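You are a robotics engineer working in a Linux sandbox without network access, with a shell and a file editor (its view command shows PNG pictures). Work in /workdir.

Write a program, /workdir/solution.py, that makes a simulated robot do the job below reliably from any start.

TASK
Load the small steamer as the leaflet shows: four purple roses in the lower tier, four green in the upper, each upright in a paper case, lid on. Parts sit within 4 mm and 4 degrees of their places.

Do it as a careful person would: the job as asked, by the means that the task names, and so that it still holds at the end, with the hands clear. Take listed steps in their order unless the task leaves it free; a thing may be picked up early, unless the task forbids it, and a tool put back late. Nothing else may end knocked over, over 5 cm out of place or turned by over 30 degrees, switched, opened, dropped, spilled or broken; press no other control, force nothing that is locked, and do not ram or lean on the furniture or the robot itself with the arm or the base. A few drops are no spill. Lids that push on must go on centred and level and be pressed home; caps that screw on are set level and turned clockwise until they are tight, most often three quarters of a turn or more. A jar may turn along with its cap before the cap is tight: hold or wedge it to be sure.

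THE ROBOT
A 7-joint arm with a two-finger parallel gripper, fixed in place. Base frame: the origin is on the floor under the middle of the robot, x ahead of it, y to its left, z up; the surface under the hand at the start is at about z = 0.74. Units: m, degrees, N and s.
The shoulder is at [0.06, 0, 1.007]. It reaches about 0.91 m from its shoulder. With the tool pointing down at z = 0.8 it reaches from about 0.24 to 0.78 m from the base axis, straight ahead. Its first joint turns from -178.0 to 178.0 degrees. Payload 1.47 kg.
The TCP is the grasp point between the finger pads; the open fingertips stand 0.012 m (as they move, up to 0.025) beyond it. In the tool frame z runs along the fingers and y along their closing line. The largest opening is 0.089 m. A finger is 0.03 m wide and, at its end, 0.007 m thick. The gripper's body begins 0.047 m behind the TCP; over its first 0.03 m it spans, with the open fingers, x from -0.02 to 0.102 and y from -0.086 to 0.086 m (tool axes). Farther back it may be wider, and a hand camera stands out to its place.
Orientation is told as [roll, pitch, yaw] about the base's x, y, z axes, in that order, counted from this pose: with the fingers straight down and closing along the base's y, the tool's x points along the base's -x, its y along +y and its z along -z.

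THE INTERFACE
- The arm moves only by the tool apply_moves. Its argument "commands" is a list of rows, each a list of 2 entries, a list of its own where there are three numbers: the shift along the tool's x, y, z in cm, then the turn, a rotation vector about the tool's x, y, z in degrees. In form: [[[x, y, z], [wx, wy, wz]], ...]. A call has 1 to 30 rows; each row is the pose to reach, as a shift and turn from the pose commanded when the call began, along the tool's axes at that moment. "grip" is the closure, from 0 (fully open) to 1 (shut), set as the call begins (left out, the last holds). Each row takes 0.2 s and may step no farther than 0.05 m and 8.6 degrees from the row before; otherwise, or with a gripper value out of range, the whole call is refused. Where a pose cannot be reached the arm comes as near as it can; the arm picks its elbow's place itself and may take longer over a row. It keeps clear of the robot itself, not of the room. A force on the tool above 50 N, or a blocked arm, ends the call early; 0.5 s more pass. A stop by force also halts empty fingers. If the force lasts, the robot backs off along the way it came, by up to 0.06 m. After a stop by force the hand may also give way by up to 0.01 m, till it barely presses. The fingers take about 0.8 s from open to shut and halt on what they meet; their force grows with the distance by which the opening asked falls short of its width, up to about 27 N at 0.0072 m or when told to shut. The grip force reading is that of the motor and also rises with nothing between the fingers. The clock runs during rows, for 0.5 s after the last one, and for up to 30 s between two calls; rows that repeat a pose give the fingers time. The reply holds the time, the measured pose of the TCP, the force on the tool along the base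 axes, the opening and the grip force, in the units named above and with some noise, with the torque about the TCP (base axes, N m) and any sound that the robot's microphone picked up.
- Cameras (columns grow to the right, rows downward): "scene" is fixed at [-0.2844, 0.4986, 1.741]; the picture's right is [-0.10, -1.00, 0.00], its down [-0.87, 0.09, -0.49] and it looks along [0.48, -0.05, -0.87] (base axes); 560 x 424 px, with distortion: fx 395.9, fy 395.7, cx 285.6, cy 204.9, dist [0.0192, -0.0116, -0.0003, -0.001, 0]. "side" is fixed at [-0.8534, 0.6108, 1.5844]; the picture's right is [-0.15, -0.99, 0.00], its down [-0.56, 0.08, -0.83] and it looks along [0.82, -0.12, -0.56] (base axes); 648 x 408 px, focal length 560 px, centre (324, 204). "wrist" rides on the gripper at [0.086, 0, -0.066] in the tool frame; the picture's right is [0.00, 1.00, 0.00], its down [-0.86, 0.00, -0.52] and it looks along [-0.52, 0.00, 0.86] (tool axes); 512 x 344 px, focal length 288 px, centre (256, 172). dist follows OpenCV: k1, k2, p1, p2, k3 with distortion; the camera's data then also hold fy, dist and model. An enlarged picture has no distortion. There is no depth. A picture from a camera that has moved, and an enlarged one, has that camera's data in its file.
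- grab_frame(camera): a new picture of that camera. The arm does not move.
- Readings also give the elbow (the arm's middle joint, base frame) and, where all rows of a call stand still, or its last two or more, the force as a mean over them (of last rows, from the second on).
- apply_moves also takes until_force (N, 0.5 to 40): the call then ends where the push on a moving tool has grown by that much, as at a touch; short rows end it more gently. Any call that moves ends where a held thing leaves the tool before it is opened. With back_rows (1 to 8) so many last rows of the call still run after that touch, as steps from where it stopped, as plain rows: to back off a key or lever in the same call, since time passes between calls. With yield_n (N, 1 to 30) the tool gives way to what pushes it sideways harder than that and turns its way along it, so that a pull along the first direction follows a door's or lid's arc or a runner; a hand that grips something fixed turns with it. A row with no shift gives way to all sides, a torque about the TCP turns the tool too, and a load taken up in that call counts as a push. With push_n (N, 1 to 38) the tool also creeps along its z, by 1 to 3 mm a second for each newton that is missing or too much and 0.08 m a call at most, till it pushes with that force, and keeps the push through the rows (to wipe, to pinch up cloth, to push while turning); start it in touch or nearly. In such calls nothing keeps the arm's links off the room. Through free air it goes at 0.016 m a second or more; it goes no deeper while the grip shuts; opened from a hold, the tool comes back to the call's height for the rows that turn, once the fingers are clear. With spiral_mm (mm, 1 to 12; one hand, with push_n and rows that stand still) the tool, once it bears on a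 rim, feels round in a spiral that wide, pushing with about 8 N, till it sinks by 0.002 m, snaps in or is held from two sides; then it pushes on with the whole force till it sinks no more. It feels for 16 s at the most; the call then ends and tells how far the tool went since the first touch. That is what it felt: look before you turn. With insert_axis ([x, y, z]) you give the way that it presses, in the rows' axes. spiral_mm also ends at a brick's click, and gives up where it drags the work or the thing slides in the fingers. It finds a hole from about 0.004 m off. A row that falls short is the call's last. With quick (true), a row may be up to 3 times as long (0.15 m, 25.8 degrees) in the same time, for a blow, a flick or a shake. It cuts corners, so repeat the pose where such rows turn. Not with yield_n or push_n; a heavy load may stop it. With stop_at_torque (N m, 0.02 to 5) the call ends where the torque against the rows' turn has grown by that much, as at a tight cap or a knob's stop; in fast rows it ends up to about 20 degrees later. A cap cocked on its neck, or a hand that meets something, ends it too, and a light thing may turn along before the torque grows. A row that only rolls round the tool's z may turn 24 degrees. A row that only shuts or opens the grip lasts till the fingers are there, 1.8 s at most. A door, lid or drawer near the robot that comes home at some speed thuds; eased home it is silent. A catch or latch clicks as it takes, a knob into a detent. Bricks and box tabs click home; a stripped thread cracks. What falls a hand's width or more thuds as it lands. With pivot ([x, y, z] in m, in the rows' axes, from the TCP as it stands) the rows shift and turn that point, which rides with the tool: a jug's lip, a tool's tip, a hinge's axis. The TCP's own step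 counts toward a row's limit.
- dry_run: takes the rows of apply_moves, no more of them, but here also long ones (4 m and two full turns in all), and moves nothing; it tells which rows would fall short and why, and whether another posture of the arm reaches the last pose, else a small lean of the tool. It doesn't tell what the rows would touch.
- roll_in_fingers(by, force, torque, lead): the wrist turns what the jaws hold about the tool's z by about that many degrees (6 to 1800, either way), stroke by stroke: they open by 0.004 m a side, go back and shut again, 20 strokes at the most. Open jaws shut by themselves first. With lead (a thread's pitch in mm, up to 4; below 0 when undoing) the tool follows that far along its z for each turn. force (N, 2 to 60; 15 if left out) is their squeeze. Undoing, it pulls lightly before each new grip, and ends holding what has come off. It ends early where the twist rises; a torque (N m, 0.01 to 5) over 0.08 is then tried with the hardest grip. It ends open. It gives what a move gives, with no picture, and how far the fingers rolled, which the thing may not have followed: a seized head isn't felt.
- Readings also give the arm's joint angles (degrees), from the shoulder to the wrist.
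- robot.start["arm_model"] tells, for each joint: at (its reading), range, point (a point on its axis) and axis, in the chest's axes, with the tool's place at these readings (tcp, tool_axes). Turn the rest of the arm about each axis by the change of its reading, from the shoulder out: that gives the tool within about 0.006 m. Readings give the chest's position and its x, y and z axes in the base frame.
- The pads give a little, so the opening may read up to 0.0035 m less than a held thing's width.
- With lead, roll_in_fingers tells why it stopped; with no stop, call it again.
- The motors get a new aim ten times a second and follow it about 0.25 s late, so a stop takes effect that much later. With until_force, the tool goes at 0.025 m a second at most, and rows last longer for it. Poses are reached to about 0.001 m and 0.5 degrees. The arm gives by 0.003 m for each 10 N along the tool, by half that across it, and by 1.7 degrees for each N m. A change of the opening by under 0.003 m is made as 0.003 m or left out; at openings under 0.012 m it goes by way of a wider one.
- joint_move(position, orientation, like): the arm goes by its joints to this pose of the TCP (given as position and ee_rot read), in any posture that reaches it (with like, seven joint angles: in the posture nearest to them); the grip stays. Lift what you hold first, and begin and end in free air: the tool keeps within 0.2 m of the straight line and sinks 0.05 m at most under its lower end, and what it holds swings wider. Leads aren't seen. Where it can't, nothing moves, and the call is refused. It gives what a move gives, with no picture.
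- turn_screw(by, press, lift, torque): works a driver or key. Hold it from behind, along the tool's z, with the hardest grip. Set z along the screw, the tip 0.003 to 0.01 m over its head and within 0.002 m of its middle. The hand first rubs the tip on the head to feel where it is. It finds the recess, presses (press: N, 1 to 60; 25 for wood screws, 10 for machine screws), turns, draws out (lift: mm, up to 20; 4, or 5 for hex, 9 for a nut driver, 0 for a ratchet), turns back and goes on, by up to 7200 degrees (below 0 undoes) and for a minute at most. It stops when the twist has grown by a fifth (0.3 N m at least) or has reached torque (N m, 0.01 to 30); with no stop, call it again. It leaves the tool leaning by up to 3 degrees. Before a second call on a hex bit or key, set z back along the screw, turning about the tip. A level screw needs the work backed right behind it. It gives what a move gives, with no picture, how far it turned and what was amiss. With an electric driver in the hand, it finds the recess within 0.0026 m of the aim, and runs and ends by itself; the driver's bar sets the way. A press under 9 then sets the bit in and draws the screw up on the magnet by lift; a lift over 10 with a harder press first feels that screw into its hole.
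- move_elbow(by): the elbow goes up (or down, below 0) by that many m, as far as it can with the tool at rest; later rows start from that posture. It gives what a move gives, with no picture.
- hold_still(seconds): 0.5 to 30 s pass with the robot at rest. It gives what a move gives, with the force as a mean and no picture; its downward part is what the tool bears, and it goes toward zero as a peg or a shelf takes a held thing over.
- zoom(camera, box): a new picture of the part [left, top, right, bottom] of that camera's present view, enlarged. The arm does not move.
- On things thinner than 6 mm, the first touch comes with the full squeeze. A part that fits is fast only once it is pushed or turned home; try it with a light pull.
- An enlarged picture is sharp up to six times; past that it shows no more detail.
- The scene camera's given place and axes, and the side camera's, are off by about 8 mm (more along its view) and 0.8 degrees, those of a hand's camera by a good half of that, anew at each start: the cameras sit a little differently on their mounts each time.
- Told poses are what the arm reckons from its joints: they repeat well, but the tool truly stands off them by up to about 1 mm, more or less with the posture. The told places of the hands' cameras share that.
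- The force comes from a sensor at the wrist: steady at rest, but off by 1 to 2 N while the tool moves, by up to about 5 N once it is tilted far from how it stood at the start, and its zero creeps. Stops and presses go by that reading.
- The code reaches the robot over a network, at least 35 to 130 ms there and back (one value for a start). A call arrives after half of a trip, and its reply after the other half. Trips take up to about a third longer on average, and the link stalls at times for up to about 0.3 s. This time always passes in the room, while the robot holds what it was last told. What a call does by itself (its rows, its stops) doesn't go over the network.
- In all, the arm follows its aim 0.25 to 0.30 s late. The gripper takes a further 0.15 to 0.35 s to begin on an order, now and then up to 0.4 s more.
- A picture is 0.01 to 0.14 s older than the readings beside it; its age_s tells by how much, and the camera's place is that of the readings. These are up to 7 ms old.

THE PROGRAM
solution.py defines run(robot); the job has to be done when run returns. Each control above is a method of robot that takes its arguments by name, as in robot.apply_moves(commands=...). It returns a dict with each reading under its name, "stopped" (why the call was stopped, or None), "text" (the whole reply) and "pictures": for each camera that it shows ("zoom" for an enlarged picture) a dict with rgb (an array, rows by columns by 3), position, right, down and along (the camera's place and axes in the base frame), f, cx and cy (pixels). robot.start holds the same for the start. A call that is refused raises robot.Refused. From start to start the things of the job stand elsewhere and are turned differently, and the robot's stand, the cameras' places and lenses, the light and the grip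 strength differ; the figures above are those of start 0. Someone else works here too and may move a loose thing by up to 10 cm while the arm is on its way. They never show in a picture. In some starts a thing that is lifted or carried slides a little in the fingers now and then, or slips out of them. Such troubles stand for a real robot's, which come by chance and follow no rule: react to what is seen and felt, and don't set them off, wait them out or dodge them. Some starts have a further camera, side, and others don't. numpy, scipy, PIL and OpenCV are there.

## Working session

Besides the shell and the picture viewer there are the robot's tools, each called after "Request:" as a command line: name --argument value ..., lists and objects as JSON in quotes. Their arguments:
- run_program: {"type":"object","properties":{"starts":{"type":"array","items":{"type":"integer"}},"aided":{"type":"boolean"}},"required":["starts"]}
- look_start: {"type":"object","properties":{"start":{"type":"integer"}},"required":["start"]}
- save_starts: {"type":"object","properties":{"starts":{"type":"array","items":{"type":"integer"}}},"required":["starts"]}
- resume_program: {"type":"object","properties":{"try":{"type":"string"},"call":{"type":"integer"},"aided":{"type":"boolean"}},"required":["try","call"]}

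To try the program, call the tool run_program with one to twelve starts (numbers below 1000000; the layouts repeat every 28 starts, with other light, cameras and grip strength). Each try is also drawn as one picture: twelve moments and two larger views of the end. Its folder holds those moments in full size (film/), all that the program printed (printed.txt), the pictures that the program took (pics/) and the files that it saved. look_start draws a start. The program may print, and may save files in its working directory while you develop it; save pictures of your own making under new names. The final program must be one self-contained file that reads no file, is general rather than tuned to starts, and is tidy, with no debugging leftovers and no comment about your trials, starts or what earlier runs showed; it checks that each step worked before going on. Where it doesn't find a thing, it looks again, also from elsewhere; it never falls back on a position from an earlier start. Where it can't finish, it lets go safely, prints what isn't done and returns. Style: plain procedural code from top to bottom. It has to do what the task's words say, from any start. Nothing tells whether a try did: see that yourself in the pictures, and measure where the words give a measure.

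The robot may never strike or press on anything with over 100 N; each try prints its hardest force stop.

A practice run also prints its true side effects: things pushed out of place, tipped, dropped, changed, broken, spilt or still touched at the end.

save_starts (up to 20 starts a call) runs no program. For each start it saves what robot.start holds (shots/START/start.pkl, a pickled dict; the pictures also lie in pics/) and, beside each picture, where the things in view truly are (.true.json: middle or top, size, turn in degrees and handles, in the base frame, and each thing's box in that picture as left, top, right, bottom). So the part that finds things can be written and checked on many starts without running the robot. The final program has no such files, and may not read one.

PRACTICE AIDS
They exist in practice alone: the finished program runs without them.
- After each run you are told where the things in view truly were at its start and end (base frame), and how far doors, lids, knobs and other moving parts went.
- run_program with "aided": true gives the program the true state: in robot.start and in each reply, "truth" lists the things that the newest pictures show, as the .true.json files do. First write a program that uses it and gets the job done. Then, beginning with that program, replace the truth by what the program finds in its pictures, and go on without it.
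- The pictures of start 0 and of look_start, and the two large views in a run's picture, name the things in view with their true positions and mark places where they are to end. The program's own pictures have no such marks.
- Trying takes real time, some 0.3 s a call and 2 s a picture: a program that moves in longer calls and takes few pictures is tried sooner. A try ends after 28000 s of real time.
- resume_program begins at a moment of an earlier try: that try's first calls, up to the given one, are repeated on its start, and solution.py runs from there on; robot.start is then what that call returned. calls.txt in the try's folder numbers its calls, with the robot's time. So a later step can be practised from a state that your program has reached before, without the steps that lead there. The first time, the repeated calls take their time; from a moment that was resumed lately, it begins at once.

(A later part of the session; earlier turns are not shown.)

```bash
cd /workdir && wc -l src/*.py && cat src/a_head.py src/b_see.py
```

```text
  142 src/a_head.py
  219 src/b_see.py
  161 src/c_sq.py
  110 src/d_plan.py
  235 src/e_move.py
  487 src/f_job.py
 1354 total
"""Load the small steamer: tier, cases, purple roses, tier, cases, green roses, lid.

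Everything is found with the wrist camera. Poses are 4 x 4 matrices in the base frame; the pose of a
thing has its origin under its middle and, for the steamer's parts, its x along the handles' line.
"""
from functools import lru_cache
from itertools import product
from types import SimpleNamespace

import cv2
import numpy as np
from scipy.ndimage import map_coordinates, maximum_filter
from scipy.optimize import least_squares
from scipy.spatial.transform import Rotation

TABLE = 0.74
SHOULDER = np.array([0.06, 0.0, 1.007])
UP = np.array([0.0, 0.0, 1.0])
CIRCLE = np.array([[np.cos(angle), np.sin(angle), 0] for angle in np.radians(np.arange(0, 360, 20))])
FLIP = np.diag([1.0, -1, -1, 1])
REACH = 0.640
CAMERA_PLACE, CAMERA_AXIS = np.array([0.086, 0, -0.066]), np.array([-0.516, 0, 0.857])

# Sizes of the things, m.
HEIGHT = {"pan": 0.060, "tier": 0.072, "lid": 0.071, "case": 0.017, "purple": 0.036, "green": 0.036}
WIDTH = {"case": 0.054, "purple": 0.042, "green": 0.042}
WALL_IN, WALL_OUT = 0.0825, 0.0857
NESTING = 0.0105
FLOOR, HOLE_LEVEL, CASE_FLOOR = 0.015, 0.013, 0.003
HOLES = np.array([[0.024 * i, 0.024 * j, HOLE_LEVEL] for i, j in product(range(-3, 4), repeat=2)])
SLOT = 0.0398
RIM_RADIUS, RIM_HEIGHT = 0.0267, 0.0145
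ROSE_MIDDLE, ROSE_EYE = 0.015, 0.0335
ROSE_PARTS = ((0.0175, 0.0, 0.019), (0.012, 0.019, 0.029), (0.007, 0.029, 0.034))  # radius, bottom, top
KNOB = 0.064

# The least score at which a case's rim or a rose's spiral counts as seen.
MATCH = 0.33

# Openings of the fingers, m: going round a thing, holding it, and letting it go.
OPEN, SNUG = 0.089, 0.062
WIDE = {"case": 0.068, "purple": 0.054, "green": 0.054}
CLOSED = {"case": 0.0495, "purple": 0.0395, "green": 0.0395, "tier": 0.0, "lid": 0.0}
LOOSE = {"case": 0.059, "purple": 0.048, "green": 0.048, "tier": 0.04, "lid": 0.05}

COLOURS = ("purple", "green")
NAMES = {"pan": "pan", "tier": "tier", "lid": "lid", "case": "paper case", "purple": "purple rose", "green": "green rose"}
ALL_THINGS = {"pan": 1, "tier": 2, "lid": 1, "case": 8, "purple": 4, "green": 4}

state = SimpleNamespace()


class Trouble(Exception):
    """A step did not go as planned."""


# ---------------------------------------------------------------- geometry

def pose(position, yaw=0.0):
    matrix = np.eye(4)
    cos, sin = np.cos(np.radians(yaw)), np.sin(np.radians(yaw))
    matrix[:2, :2] = [[cos, -sin], [sin, cos]]
    matrix[:3, 3] = position
    return matrix


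def turn(degrees):
    """The pose that turns by a rotation vector."""
    matrix = np.eye(4)
    matrix[:3, :3] = Rotation.from_rotvec(degrees, degrees=True).as_matrix()
    return matrix


def shifted(matrix, by):
    return pose(by) @ matrix


def between(first, second):
    """The second pose as seen from the first."""
    return np.linalg.inv(first) @ second


def carry_points(matrix, points):
    return np.asarray(points) @ matrix[:3, :3].T + matrix[:3, 3]


def yaw_of(matrix):
    return np.degrees(np.arctan2(matrix[1, 0] - matrix[0, 1], matrix[0, 0] + matrix[1, 1]))


def apart(first, second):
    """The level distance between two poses."""
    return np.linalg.norm(first[:2, 3] - second[:2, 3])


def deviation(first, second):
    """How far a corner of the steamer's parts moves, at the most, from one pose to the other."""
    corners = outline_of("tier")
    return np.linalg.norm(carry_points(first, corners) - carry_points(second, corners), axis=1).max()


def wrap(angle, period=360):
    return (angle + period / 2) % period - period / 2


def bearing(point):
    return np.degrees(np.arctan2(point[1], point[0] - SHOULDER[0]))


def radius(point):
    return np.linalg.norm(point[:2] - SHOULDER[:2])


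def polar(angle, distance, z):
    angle = np.radians(angle)
    return np.array([SHOULDER[0] + distance * np.cos(angle), distance * np.sin(angle), z])


def hand_pose(position, heading, tilt=0.0):
    """The camera's side of the hand points along heading, and the fingers lean that way by tilt."""
    return pose(position, heading) @ turn([0, -tilt, 0]) @ FLIP


def fingertip(gap):
    """How far the fingertips stand beyond the TCP."""
    return np.sqrt(0.055 ** 2 - (gap / 2 - 0.009) ** 2) - 0.030


def finger_boxes(gap):
    """The fingers as boxes (x, y and z ranges) in the tool frame."""
    tip = fingertip(gap)
    parts = [(0.015, 0.007, 0, 0.012), (0.015, 0.013, 0.012, 0.042),
             (0.016, 0.018, 0.042, 0.07), (0.007, 0.032, 0.054, 0.08)]
    return [((-half, half), (side * gap / 2, side * (gap / 2 + thick)), (tip - start, tip - end))
            for half, thick, start, end in parts for side in (1, -1)]


def outline_of(kind):
    """The corners of a thing's foot, in its own frame."""
    half = WIDTH.get(kind, 0.174) / 2
    return np.array(list(product((half, -half), (half, -half), [0])))


# ---------------------------------------------------------------- pictures

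def make_view(picture, tool, gap):
    camera = pose(picture["position"])
    camera[:3, :3] = np.transpose([picture["right"], picture["down"], picture["along"]])
    colour = np.log(np.asarray(picture["rgb"], np.float32) + 8)
    view = {"camera": camera, "f": picture["f"], "centre": np.array([picture["cx"], picture["cy"]]) - 0.5,
            "colour": colour, "grey": colour.mean(2), "tool": tool}
    free = np.ones(colour.shape[:2], np.uint8)
    for box in finger_boxes(gap):
        corners = project(view, carry_points(tool, list(product(*box))))
        cv2.fillConvexPoly(free, cv2.convexHull(corners.astype(np.int32)), 0)
    view["free"] = cv2.erode(free, np.ones((9, 9), np.uint8)).astype(np.float32)
    return view


def eye(view):
    return (view["camera"] @ state.mount)[:3, 3]


def project(view, points):
    local = carry_points(np.linalg.inv(view["camera"] @ state.mount), points)
    return view["centre"] + view["f"] * local[..., :2] / np.maximum(local[..., 2:], 1e-3)


def aim_point(view, z):
    """Where the camera's axis meets the level z."""
    camera = view["camera"] @ state.mount
    return camera[:3, 3] + camera[:3, 2] * (z - camera[2, 3]) / camera[2, 2]


def sample(image, pixels):
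    return map_coordinates(image, [pixels[..., 1], pixels[..., 0]], order=1)


def flatten(view, image, plane, half, step):
    """The image as it would look on the xy plane of a pose, with that pose's origin in the middle."""
    count = round(half / step)
    local = between(view["camera"] @ state.mount, plane @ pose([-count * step, -count * step, 0]))
    lens = np.array([[view["f"], 0, view["centre"][0]], [0, view["f"], view["centre"][1]], [0, 0, 1]])
    mapping = lens @ (local[:3, [0, 1, 3]] * [step, step, 1])
    border = cv2.BORDER_CONSTANT if image is view["free"] else cv2.BORDER_REPLICATE
    return cv2.warpPerspective(image, mapping, (2 * count + 1,) * 2,
                               flags=cv2.INTER_LINEAR | cv2.WARP_INVERSE_MAP, borderMode=border)


def peaks(score, step, spacing, least, most):
    """The best local maxima of a flattened score map, as (score, [x, y, 0]) about its middle."""
    size = round(spacing / step) | 1
    rows, columns = np.nonzero((score >= cv2.dilate(score, np.ones((size, size), np.uint8))) & (score > least))
    middle = len(score) // 2
    return [(score[rows[k], columns[k]], np.array([columns[k] - middle, rows[k] - middle, 0]) * step)
            for k in np.argsort(-score[rows, columns])[:most]]


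def summit(score):
    """The place (column, row) of a map's highest inner point, to a fraction of a pixel, about its middle."""
    row, column = np.array(np.unravel_index(score[1:-1, 1:-1].argmax(), np.array(score.shape) - 2)) + 1
    place = []
    for index, (before, at, after) in ((column, score[row, column - 1:column + 2]),
                                       (row, score[row - 1:row + 2, column])):
        bend = max(2 * at - before - after, 1e-9)
        place.append(index + np.clip((after - before) / 2 / bend, -1, 1) - len(score) // 2)
    return np.array(place), score[row, column]


def strongest(found, spacing):
    """Of detections that lie closer together than spacing, keep the best."""
    kept = []
    for thing in sorted(found, key=lambda thing: -thing["score"]):
        if all(apart(thing["pose"], other["pose"]) > spacing for other in kept):
            kept.append(thing)
    return kept


# ---------------------------------------------------------------- cases and roses

def offsets(half, step):
    """The points of a square patch about its middle, as complex numbers."""
    grid = np.arange(-round(half / step), round(half / step) + 1) * step
    return grid + 1j * grid[:, None]


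def correlate(image, kernel):
    parts = (np.real, np.imag) if np.iscomplexobj(kernel) else (np.real,)
    return sum(cv2.matchTemplate(np.float32(part(image)), np.float32(part(kernel)), cv2.TM_CCORR) for part in parts)


def slope_of(grey):
    """The brightness gradient, as complex numbers."""
    return (cv2.Sobel(grey, -1, 1, 0) + 1j * cv2.Sobel(grey, -1, 0, 1)) / 8


def circle_map(view, plane, half, step, inner, outer):
    """How well the edges round each point of the plane run in circles, between two radii."""
    spot = offsets(outer, step)
    half += spot.real.max()
    slope = slope_of(cv2.GaussianBlur(flatten(view, view["grey"], plane, half, step), (0, 0), 0.8))
    doubled = slope ** 2 / (abs(slope) ** 2 + 0.02 ** 2) * flatten(view, view["free"], plane, half, step)
    ring = (abs(spot) > inner) & (abs(spot) < outer)
    return correlate(doubled, ring * np.exp(2j * np.angle(spot)) / ring.sum())


def rim_map(view, plane, half, step):
    """How much of a thin, bright ring as large as a case's rim runs round each point of the plane."""
    spot = offsets(0.031, step)
    half += spot.real.max()
    pixel = max(0.00085, np.linalg.norm(eye(view) - plane[:3, 3]) / view["f"])
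    grey = cv2.GaussianBlur(flatten(view, view["grey"], plane, half, step), (0, 0), 0.8)
    free = flatten(view, view["free"], plane, half, step)
    brush = cv2.getStructuringElement(cv2.MORPH_ELLIPSE, (round(4 * pixel / step) | 1,) * 2)
    lines = np.clip(cv2.morphologyEx(grey, cv2.MORPH_TOPHAT, brush) / 0.075, 0, 1) * free
    slope = slope_of(grey)
    slope *= free / np.hypot(abs(slope), 1.3e-5 / pixel)
    inner, ring, outer = (np.exp(-((abs(spot) - RIM_RADIUS - side * pixel) / 0.0008) ** 2) for side in (-1.3, 0, 1.3))
    score = correlate(lines, ring) + correlate(slope, (inner - outer) / 2 * np.exp(1j * np.angle(spot)))
    return score / 2 / np.maximum(correlate(free, ring), 0.6 * ring.sum())


def colour_map(view, kind, plane, half, step):
    """How much of a rose-sized patch round each point of the plane has the colour of that kind of rose."""
    if kind not in view:
        red, green, blue = np.moveaxis(cv2.GaussianBlur(view["colour"], (0, 0), 0.7) - state.white, 2, 0)
        if kind == "purple":
            strength = np.minimum(blue - green - 0.15, 2 * (red - green)) / 0.2
        else:
            strength = np.minimum(green - blue - 0.35, 4 * (green - red)) / 0.4
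        view[kind] = np.clip(strength, 0, 1) * view["free"]
    spot = offsets(0.024, step)
    half += spot.real.max()
    patch = np.maximum(0.024 ** 2 - abs(spot) ** 2, 0)
    image = flatten(view, view[kind], plane, half, step) * flatten(view, view["free"], plane, half, step)
    return correlate(image, patch / patch.sum())


def match_round(view, kind, guess, search):
    """The exact pose of an upright case (by its rim) or rose (by the eye of its spiral) near a guess."""
    step = 0.0005
    if kind == "case":
        scores = rim_map(view, guess @ pose(UP * RIM_HEIGHT), search, step)
    else:
        scores = circle_map(view, guess @ pose(UP * ROSE_EYE), search, step, 0.002, 0.009)
        scores *= colour_map(view, kind, guess @ pose(UP * ROSE_MIDDLE), search, step) > 0.5
    offset, score = summit(scores)
    return {"kind": kind, "pose": guess @ pose([*(offset * step), 0]), "score": score}


def match_rose(view, kind, guess):
    """A rose near a guessed pose. One that has fallen over has a slope, and its x toward the bud."""
    upright = match_round(view, kind, guess, 0.008)
    if upright["score"] > MATCH:
        return upright
    step, plane, place = 0.001, guess @ pose(UP * 0.02), guess[:3, 3]
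    patch = flatten(view, view[kind], plane, 0.04, step)
    fits = []
    for slope, yaw in [(180, bearing(place) + 180), *product((90, 112), range(0, 360, 10))]:
        lying = pose(place + UP * 0.019, yaw) @ turn([0, slope, 0]) @ pose(-UP * 0.018)
        drawing = np.zeros_like(view["free"])
        for size, *ends in ROSE_PARTS:
            corners = project(view, carry_points(lying, np.vstack([CIRCLE * size + UP * end for end in ends])))
            cv2.fillConvexPoly(drawing, cv2.convexHull(np.int32(corners * 16)), 1, shift=4)
        offset, score = summit(cv2.matchTemplate(patch, flatten(view, drawing, plane, 0.028, step), cv2.TM_CCOEFF_NORMED))
        fits.append({"kind": kind, "pose": pose(carry_points(guess, [*(offset * step), 0]), yaw), "score": score, "slope": slope})
    return max(fits, key=lambda fit: fit["score"])


def match_case(view, guess, search):
    """Match a drawing of an empty case, as the camera would see it, near a guessed pose."""
    plane = guess @ pose(UP * RIM_HEIGHT)
    x, y, height = between(plane, pose(eye(view)))[:3, 3]
    step = max(0.0005, 0.7 * np.linalg.norm([x, y, height]) / view["f"])
    spot = offsets(0.04, step)
    scales = height / (height + np.linspace(0.0135, 0, 5))
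    discs = [size * scale - abs(spot - (x + 1j * y) * (1 - scale))
             for scale, size in zip(scales, np.linspace(0.022, 0.026, 5))]
    outline = np.max(discs, 0)
    drawing = 1.2 * ((discs[0] > 0) & (discs[-1] > 0)) - (outline > 0)
    drawing[abs(discs[-1]) < 0.0008] = 0.6
    mask = (outline > -0.005) & (flatten(view, view["free"], plane, 0.04, step) > 0.99)
    if mask.sum() < 0.6 * (outline > -0.005).sum():
        return {"kind": "case", "pose": guess, "score": 0.0}
    scores = cv2.matchTemplate(flatten(view, view["grey"], plane, 0.04 + search, step),
                               cv2.GaussianBlur(drawing.astype(np.float32), (0, 0), 1.0),
                               cv2.TM_CCOEFF_NORMED, mask=mask.astype(np.float32))
    offset, score = summit(np.nan_to_num(scores, posinf=0, neginf=0))
    return {"kind": "case", "pose": guess @ pose([*(offset * step), 0]), "score": score}


def find_round(view, kind):
    """All cases, or roses of one colour, on the table."""
    step, half, guesses = 0.002, 0.4, []
    level = RIM_HEIGHT if kind == "case" else ROSE_MIDDLE
    plane = pose(aim_point(view, TABLE + level))
    if kind == "case":
        for roundness, spot in peaks(circle_map(view, plane, half, step, 0.0195, 0.0285), step, 0.05, 0.3, 14):
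            rough = match_case(view, match_case(view, plane @ pose(spot - UP * level), 0.015)["pose"], 0.005)
            if rough["score"] * roundness > 0.28:
                guesses.append(rough["pose"])
    else:
        for _, spot in peaks(colour_map(view, kind, plane, half, step), step, 0.05, 0.65, 14):
            guesses.append(plane @ pose(spot - UP * level))
    found = [match_rose(view, kind, guess) if kind in COLOURS and np.linalg.norm(eye(view) - guess[:3, 3]) < 0.45
             else match_round(view, kind, guess, 0.008) for guess in guesses]
    return strongest([thing for thing in found if thing["score"] > (0.85 if "slope" in thing else MATCH)], 0.03)


def find_inside(view, tier):
    """The cases and roses in a tier."""
    step, half, found = 0.0005, 0.064, []
    floor = tier @ pose(UP * FLOOR)
    for _, spot in peaks(rim_map(view, floor @ pose(UP * RIM_HEIGHT), half, step), step, 0.05, 0.35, 5):
        found.append(match_round(view, "case", floor @ pose(spot), 0.003))
    floor = floor @ pose(UP * CASE_FLOOR)
    for kind in COLOURS:
        for _, spot in peaks(colour_map(view, kind, floor @ pose(UP * ROSE_MIDDLE), half, step), step, 0.05, 0.6, 5):
            found.append(match_rose(view, kind, floor @ pose(spot)))
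    return found
```

```bash
cd /workdir && cat src/c_sq.py src/d_plan.py
```

```text
# ---------------------------------------------------------------- pan, tiers and lid

def square_edges(half, z, length):
    """The four sides of a square, each in two halves, as pairs of end points."""
    return [carry_points(pose([0, 0, z], yaw), [[half, 0, 0], [half, way * length, 0]])
            for yaw in (0, 90, 180, 270) for way in (1, -1)]


@lru_cache
def edges_of(kind):
    if kind == "lid":
        ribs = [carry_points(pose([0, 0, 0], yaw), [[0.022, 0.022, 0.043], [0.068, 0.068, 0.020]])
                for yaw in (0, 90, 180, 270)]
        return np.array(square_edges(0.087, 0.0135, 0.08) + square_edges(0.0725, 0.0175, 0.068) + ribs)
    top = HEIGHT[kind] - 0.001
    bar = [[[0.114, 0, 0], [0.114, way * 0.025, 0]] for way in (1, -1)]
    bar += [[[0.104, y, 0], [0.112, y, 0]] for y in (-0.028, 0.028)]
    handles = [carry_points(pose([0, 0, top - 0.015], yaw), edge) for yaw in (0, 180) for edge in bar]
    return np.array(square_edges(WALL_IN, top, 0.075) + square_edges(WALL_OUT, top, 0.075)
                    + square_edges(WALL_IN, top - 0.057, 0.07) + handles)


def edge_strength(view, poses, edges, blur):
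    """For each pose and edge, the mean step in brightness across that edge in the picture."""
    if blur not in view:
        view[blur] = cv2.GaussianBlur(view["grey"], (0, 0), blur)
    ends = project(view, np.array([carry_points(matrix, edges) for matrix in poses]))
    along = ends[:, :, 1:] - ends[:, :, :1]
    points = ends[:, :, :1] + along * np.linspace(0, 1, 16)[:, None]
    across = along[..., ::-1] * [1, -1] / np.linalg.norm(along, axis=-1, keepdims=True) * max(0.6, blur)
    steps = sample(view[blur], points + across) - sample(view[blur], points - across)
    return abs((np.clip(steps, -0.4, 0.4) * (sample(view["free"], points) > 0.99)).mean(-1))


def edge_scores(views, kind, poses, blur=0.5):
    return np.mean([np.sqrt(edge_strength(view, poses, edges_of(kind), blur)).mean(1) for view in views], 0)


def fit_edges(views, kind, guess, search, depth=0.0):
    """Shift and turn a pose until the thing's edges lie on those in the pictures."""
    sight = between(guess, pose(eye(views[0])))[:3, 3]
    ways = [(np.array([1, 0, 0]), 0, search), (np.array([0, 1, 0]), 0, search), (np.zeros(3), 600, search)]
    if depth:
        ways.append((sight / sight[2], 0, depth))
    for share, blur in ((1, 1.2), (0.7, 0.8), (0.5, 0.5), (0.15, 0.5)):
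        for shift, yaw, span in ways:
            poses = [guess @ pose(shift * by, yaw * by) for by in np.linspace(-span, span, 41) * share]
            scores = edge_scores(views, kind, poses, blur)
            guess = poses[scores.argmax()]
    return {"kind": kind, "pose": guess, "score": scores.max()}


def prominence(views, kind, matrix):
    """By how much a thing's edges fit better at a pose than anywhere one hole's spacing off it."""
    scores = edge_scores(views, kind, [matrix @ pose([x, y, 0]) for x, y in product((0, -0.024, 0.024), repeat=2)])
    return scores[0] - scores[1:].max()


def square_spots(view, z, half):
    """Poses at which four straight edges form a square on the level z."""
    step, found = 0.002, []
    reach = round(half / step)
    for yaw in range(0, 90, 4):
        plane = pose(aim_point(view, z), yaw)
        grey = cv2.GaussianBlur(flatten(view, view["grey"], plane, 0.4, step), (0, 0), 0.7)
        free = flatten(view, view["free"], plane, 0.4, step)
        score = 0
        for across, box, axis in (((1, 0), (1, 2 * reach - 5), 1), ((0, 1), (2 * reach - 5, 1), 0)):
            slope = np.clip(cv2.Sobel(grey, -1, *across) / 8, -0.06, 0.06) / 0.06 * free
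            line = np.sqrt(maximum_filter(abs(cv2.blur(slope, box)), 3, axes=axis))
            score = score + np.roll(line, reach, axis) + np.roll(line, -reach, axis)
        found += [{"pose": plane @ pose(spot), "score": value} for value, spot in peaks(score / 4, step, 0.05, 0.55, 5)]
    return [spot["pose"] for spot in strongest(found, 0.02)[:6]]


def find_holes(view, tier, search):
    """The holes of a tier's floor that show near their places: their indices and pixels."""
    step, size = 0.0005, round(search / 0.0005)
    plane = tier @ pose(UP * HOLE_LEVEL)
    grey = cv2.GaussianBlur(flatten(view, view["grey"], plane, 0.09, step), (0, 0), 6)
    xx, yy, xy = (cv2.Sobel(grey, -1, *order) * 9 for order in ((2, 0), (0, 2), (1, 1)))
    blobs = np.sqrt(np.maximum(xx * yy - xy ** 2, 0))
    free = cv2.erode(flatten(view, view["free"], plane, 0.09, step), np.ones((13, 13), np.uint8))
    indices, spots = [], []
    for index, hole in enumerate(HOLES):
        column, row = np.round(hole[:2] / step).astype(int) + len(grey) // 2
        offset, strength = summit(blobs[row - size:row + size + 1, column - size:column + size + 1])
        if strength > 0.04 and abs(offset).max() < size - 1 and free[row + round(offset[1]), column + round(offset[0])] > 0.99:
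            indices.append(index)
            spots.append(hole + [*(offset * step), 0])
    return np.array(indices, int), project(view, carry_points(tier, np.reshape(spots, (-1, 3))))


def nudged(matrix, change):
    return matrix @ pose(change[:3]) @ turn(np.degrees(change[3:]))


def fit_holes(view, guess, level=True):
    """A tier's pose from its holes, with the number of holes that agree as its score."""
    free = np.array([1, 1, 0, 0, 0, 1]) if level else np.ones(6)
    for search in (0.011, 0.006, 0.003):
        indices, pixels = find_holes(view, guess, search)
        if len(indices) < 6:
            return {"kind": "tier", "pose": guess, "score": 0}
        scale = view["f"] / np.linalg.norm(eye(view) - guess[:3, 3]) * 0.0003

        def misses(change):
            return (project(view, carry_points(nudged(guess, change * free), HOLES[indices])) - pixels).ravel() / scale

        result = least_squares(misses, np.zeros(6), loss="cauchy", f_scale=search / 0.003, x_scale=0.001)
        guess = nudged(guess, result.x * free)
    return {"kind": "tier", "pose": guess, "score": int((np.hypot(*result.fun.reshape(-1, 2).T) < 2.5).sum())}


def find_vessels(view):
    """The pan and the empty tiers that stand on the table: a tier has holes in its floor, the pan none."""
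    found = []
    for spot in square_spots(view, TABLE + 0.065, 0.084):
        pan, tier = (max((fit_edges([view], kind, spot @ pose(-UP * 0.065, yaw), 0.014) for yaw in (0, 90)),
                         key=lambda thing: thing["score"]) for kind in ("pan", "tier"))
        holes = fit_holes(view, tier["pose"], level=False)["score"]
        in_sight = sample(view["free"], project(view, carry_points(pan["pose"], HOLES))).mean()
        if holes >= 20 and tier["score"] > 0.27:
            found.append(tier)
        elif holes < 12 and in_sight > 0.8 and pan["score"] > 0.3:
            found.append(pan)
    return strongest(found, 0.15)


def find_lid(view, z=TABLE):
    """Lids on the level z: a dark knob with a square rim round it."""
    step, found = 0.002, []
    plane = pose(aim_point(view, z + KNOB))
    grey = flatten(view, view["grey"], plane, 0.4, step)
    dark = np.clip(state.white.mean() - cv2.dilate(grey, np.ones((5, 5), np.uint8)), 0, 1.2)
    score = (cv2.GaussianBlur(dark, (0, 0), 3) - cv2.GaussianBlur(dark, (0, 0), 9))
    score *= cv2.erode(flatten(view, view["free"], plane, 0.4, step), np.ones((11, 11), np.uint8))
    for _, spot in peaks(score, step, 0.05, 0.15, 8):
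        poses = [plane @ pose(spot + [x, y, -KNOB], yaw)
                 for x, y, yaw in product((-0.004, 0, 0.004), (-0.004, 0, 0.004), range(0, 90, 3))]
        found.append(fit_edges([view], "lid", poses[edge_scores([view], "lid", poses, 1.2).argmax()], 0.006))
    return strongest([lid for lid in found if lid["score"] > 0.26], 0.15)


def fit_mount(sightings, tier):
    """Fit the camera's true place on the hand to sightings of one tier's holes.

    Gives the tier's pose and the typical miss in pixels.
    """
    def unpack(values):
        state.mount = nudged(np.eye(4), values[:6])
        return tier @ pose([values[6], values[7], 0], np.degrees(values[8]))

    def misses(values):
        holes = carry_points(unpack(values), HOLES)
        return np.concatenate([(project(view, holes[indices]) - pixels).ravel() / 2
                               for view, indices, pixels in sightings] + [values[:3] / 0.008, values[3:6] / 0.01])

    result = least_squares(misses, np.zeros(9), loss="soft_l1", x_scale=0.001)
    return unpack(result.x), 2 * np.median(abs(result.fun))


# ---------------------------------------------------------------- reach and room

def to_polar(tool):
    """A hand pose as bearing, radius, height, heading (counted from outward) and lean."""
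    place, heading = tool[:3, 3], yaw_of(tool @ FLIP)
    lean = Rotation.from_matrix((pose(place, -heading) @ tool @ FLIP)[:3, :3]).as_rotvec(degrees=True)
    return np.array([bearing(place), radius(place), place[2], wrap(heading - bearing(place)), *lean])


def from_polar(values):
    return pose(polar(*values[:3]), values[0] + values[3]) @ turn(values[4:]) @ FLIP


def wrist(tool):
    """The wrist's distance from the shoulder, by how many degrees it is bent, and its place."""
    along = tool[:3, 2]
    flange = tool[:3, 3] - 0.2468 * along - SHOULDER
    out = flange - (flange @ along) * along
    out /= np.linalg.norm(out)
    centre = flange - 0.076 * out
    distance = np.linalg.norm(centre)
    elbow = np.arccos(min(1, (distance ** 2 + 0.3512 ** 2 - 0.2977 ** 2) / (2 * distance * 0.3512)))
    slope = np.arccos(centre[2] / distance) + elbow + np.radians(12.75)
    forearm = np.append(centre[:2] / np.linalg.norm(centre[:2]) * np.sin(slope), np.cos(slope))
    return distance, np.degrees(np.arctan2(forearm @ out, forearm @ along)), centre + SHOULDER


def within_reach(tool, pivot=None):
    """The pose, leaned outward about a pivot (or the TCP) as far as it takes to reach it."""
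    place = tool[:3, 3] if pivot is None else pivot
    axis = np.cross(place - SHOULDER, UP) / radius(place)
    for lean in np.arange(0, 50, 0.25):
        leaned = pose(place) @ turn(axis * lean) @ pose(-place) @ tool
        if wrist(leaned)[0] <= REACH:
            break
    return leaned


@lru_cache(maxsize=64)
def hand_points(gap):
    """Points on the edges of the fingers, the gripper's body and its fittings, in the tool frame."""
    linkage = gap / 2 + 0.042
    boxes = finger_boxes(gap) + [((-0.02, 0.02), (-linkage, linkage), (-0.047, -0.09))]
    halves = [((0.02, 0.106), 0.02, (-0.047, -0.11)), ((-0.057, -0.02), 0.022, (-0.078, -0.14)),
              ((-0.04, 0.04), 0.055, (-0.077, -0.15)), ((-0.05, 0.05), 0.065, (-0.14, -0.25))]
    boxes += [(x, (0, side * y), z) for x, y, z in halves for side in (1, -1)]
    points = []
    for box in boxes:
        grid = np.array(list(product(*(np.linspace(*ends, int(abs(ends[1] - ends[0]) / 0.005) + 2) for ends in box))))
        points.append(grid[sum(np.isin(grid[:, k], box[k]) for k in range(3)) >= 2])
    return np.concatenate(points)


def distance_to(thing, points):
    """How close the points come to a thing, taken as solid from its top down."""
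    x, y, z = carry_points(np.linalg.inv(thing["pose"]), points).T
    x, y, above = abs(x), abs(y), z - HEIGHT[thing["kind"]]
    if thing["kind"] in WIDTH:
        return np.maximum(np.hypot(x, y) - WIDTH[thing["kind"]] / 2, above).min()
    ring = np.maximum(x, y)
    if thing["kind"] == "lid":
        return np.maximum(ring - 0.088, z - np.interp(ring, [0.02, 0.022, 0.0725], [0.071, 0.048, 0.02])).min()
    wall = np.maximum(np.maximum(WALL_IN - ring, ring - WALL_OUT), above)
    handles = np.max([abs(x - 0.1) - 0.015, y - 0.028, above + 0.012], 0)
    return min(wall.min(), handles.min())


def strain(tool, gap, things):
    """What it costs to have the hand at that pose; inf where it is out of reach or has no room."""
    distance, bend, joint = wrist(tool)
    heading = to_polar(tool)[3]
    if distance > REACH or abs(heading) > 151 or bend < (3 if abs(heading) < 3 else 16):
        return np.inf
    points = carry_points(tool, hand_points(gap))
    room = 0.02
    for thing in things:
        low = points[points[:, 2] < thing["pose"][2, 3] + HEIGHT[thing["kind"]] + room]
        if len(low) and apart(thing["pose"], tool) < 0.3:
            room = min(room, distance_to(thing, low))
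        if joint[2] < thing["pose"][2, 3] + HEIGHT[thing["kind"]] + 0.08:
            room = min(room, distance_to(thing, [joint]) - 0.06)
        if room < 0.0015:
            return np.inf
    return 0.01 / room + (heading / 120) ** 2 + max(0, 25 - bend) / 10 + max(0, distance - 0.628) * 100


def round_grips(kind):
    """The ways to hold a case or a rose, as (cost, the tool's pose in the thing's frame)."""
    grips = []
    for tilt, aside in product((0, 5, 10, 15, 20, 26, 32, 38, 44, 50), (-0.009, -0.005, 0, 0.004, 0.008)):
        height = max(0.005 if kind == "case" else 0.009, 0.0045 + (aside + 0.015) * np.sin(np.radians(tilt)))
        off_middle = aside + (0.0145 - height) * np.sin(np.radians(tilt))
        if height < 0.0105 and abs(off_middle) < 0.0088:
            tool = hand_pose(UP * height, 0, tilt) @ pose([-aside, 0, -fingertip(WIDTH[kind])])
            grips.append(((tilt / 30) ** 2 + 0.5 * (tilt < 10) + (off_middle / 0.007) ** 2, tool))
    return grips


def best_heading(spot, grip, gap, things):
    """The cheapest hand pose that holds a round thing on the spot by that grip, as (cost, pose).

    A pose that has been tried there before costs more.
    """
    place = spot[:3, 3]
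    tried = [tool for tool in state.tried if np.linalg.norm(tool[:3, 3] - (spot @ pose(UP * 0.025))[:3, 3]) < 0.03]
    tools = [pose(place, bearing(place) + heading) @ grip for heading in range(-150, 151, 6)]
    costs = [strain(tool, gap, things) + sum(np.linalg.norm(tool - other) < 0.3 for other in tried) for tool in tools]
    return min(costs), tools[np.argmin(costs)]
```

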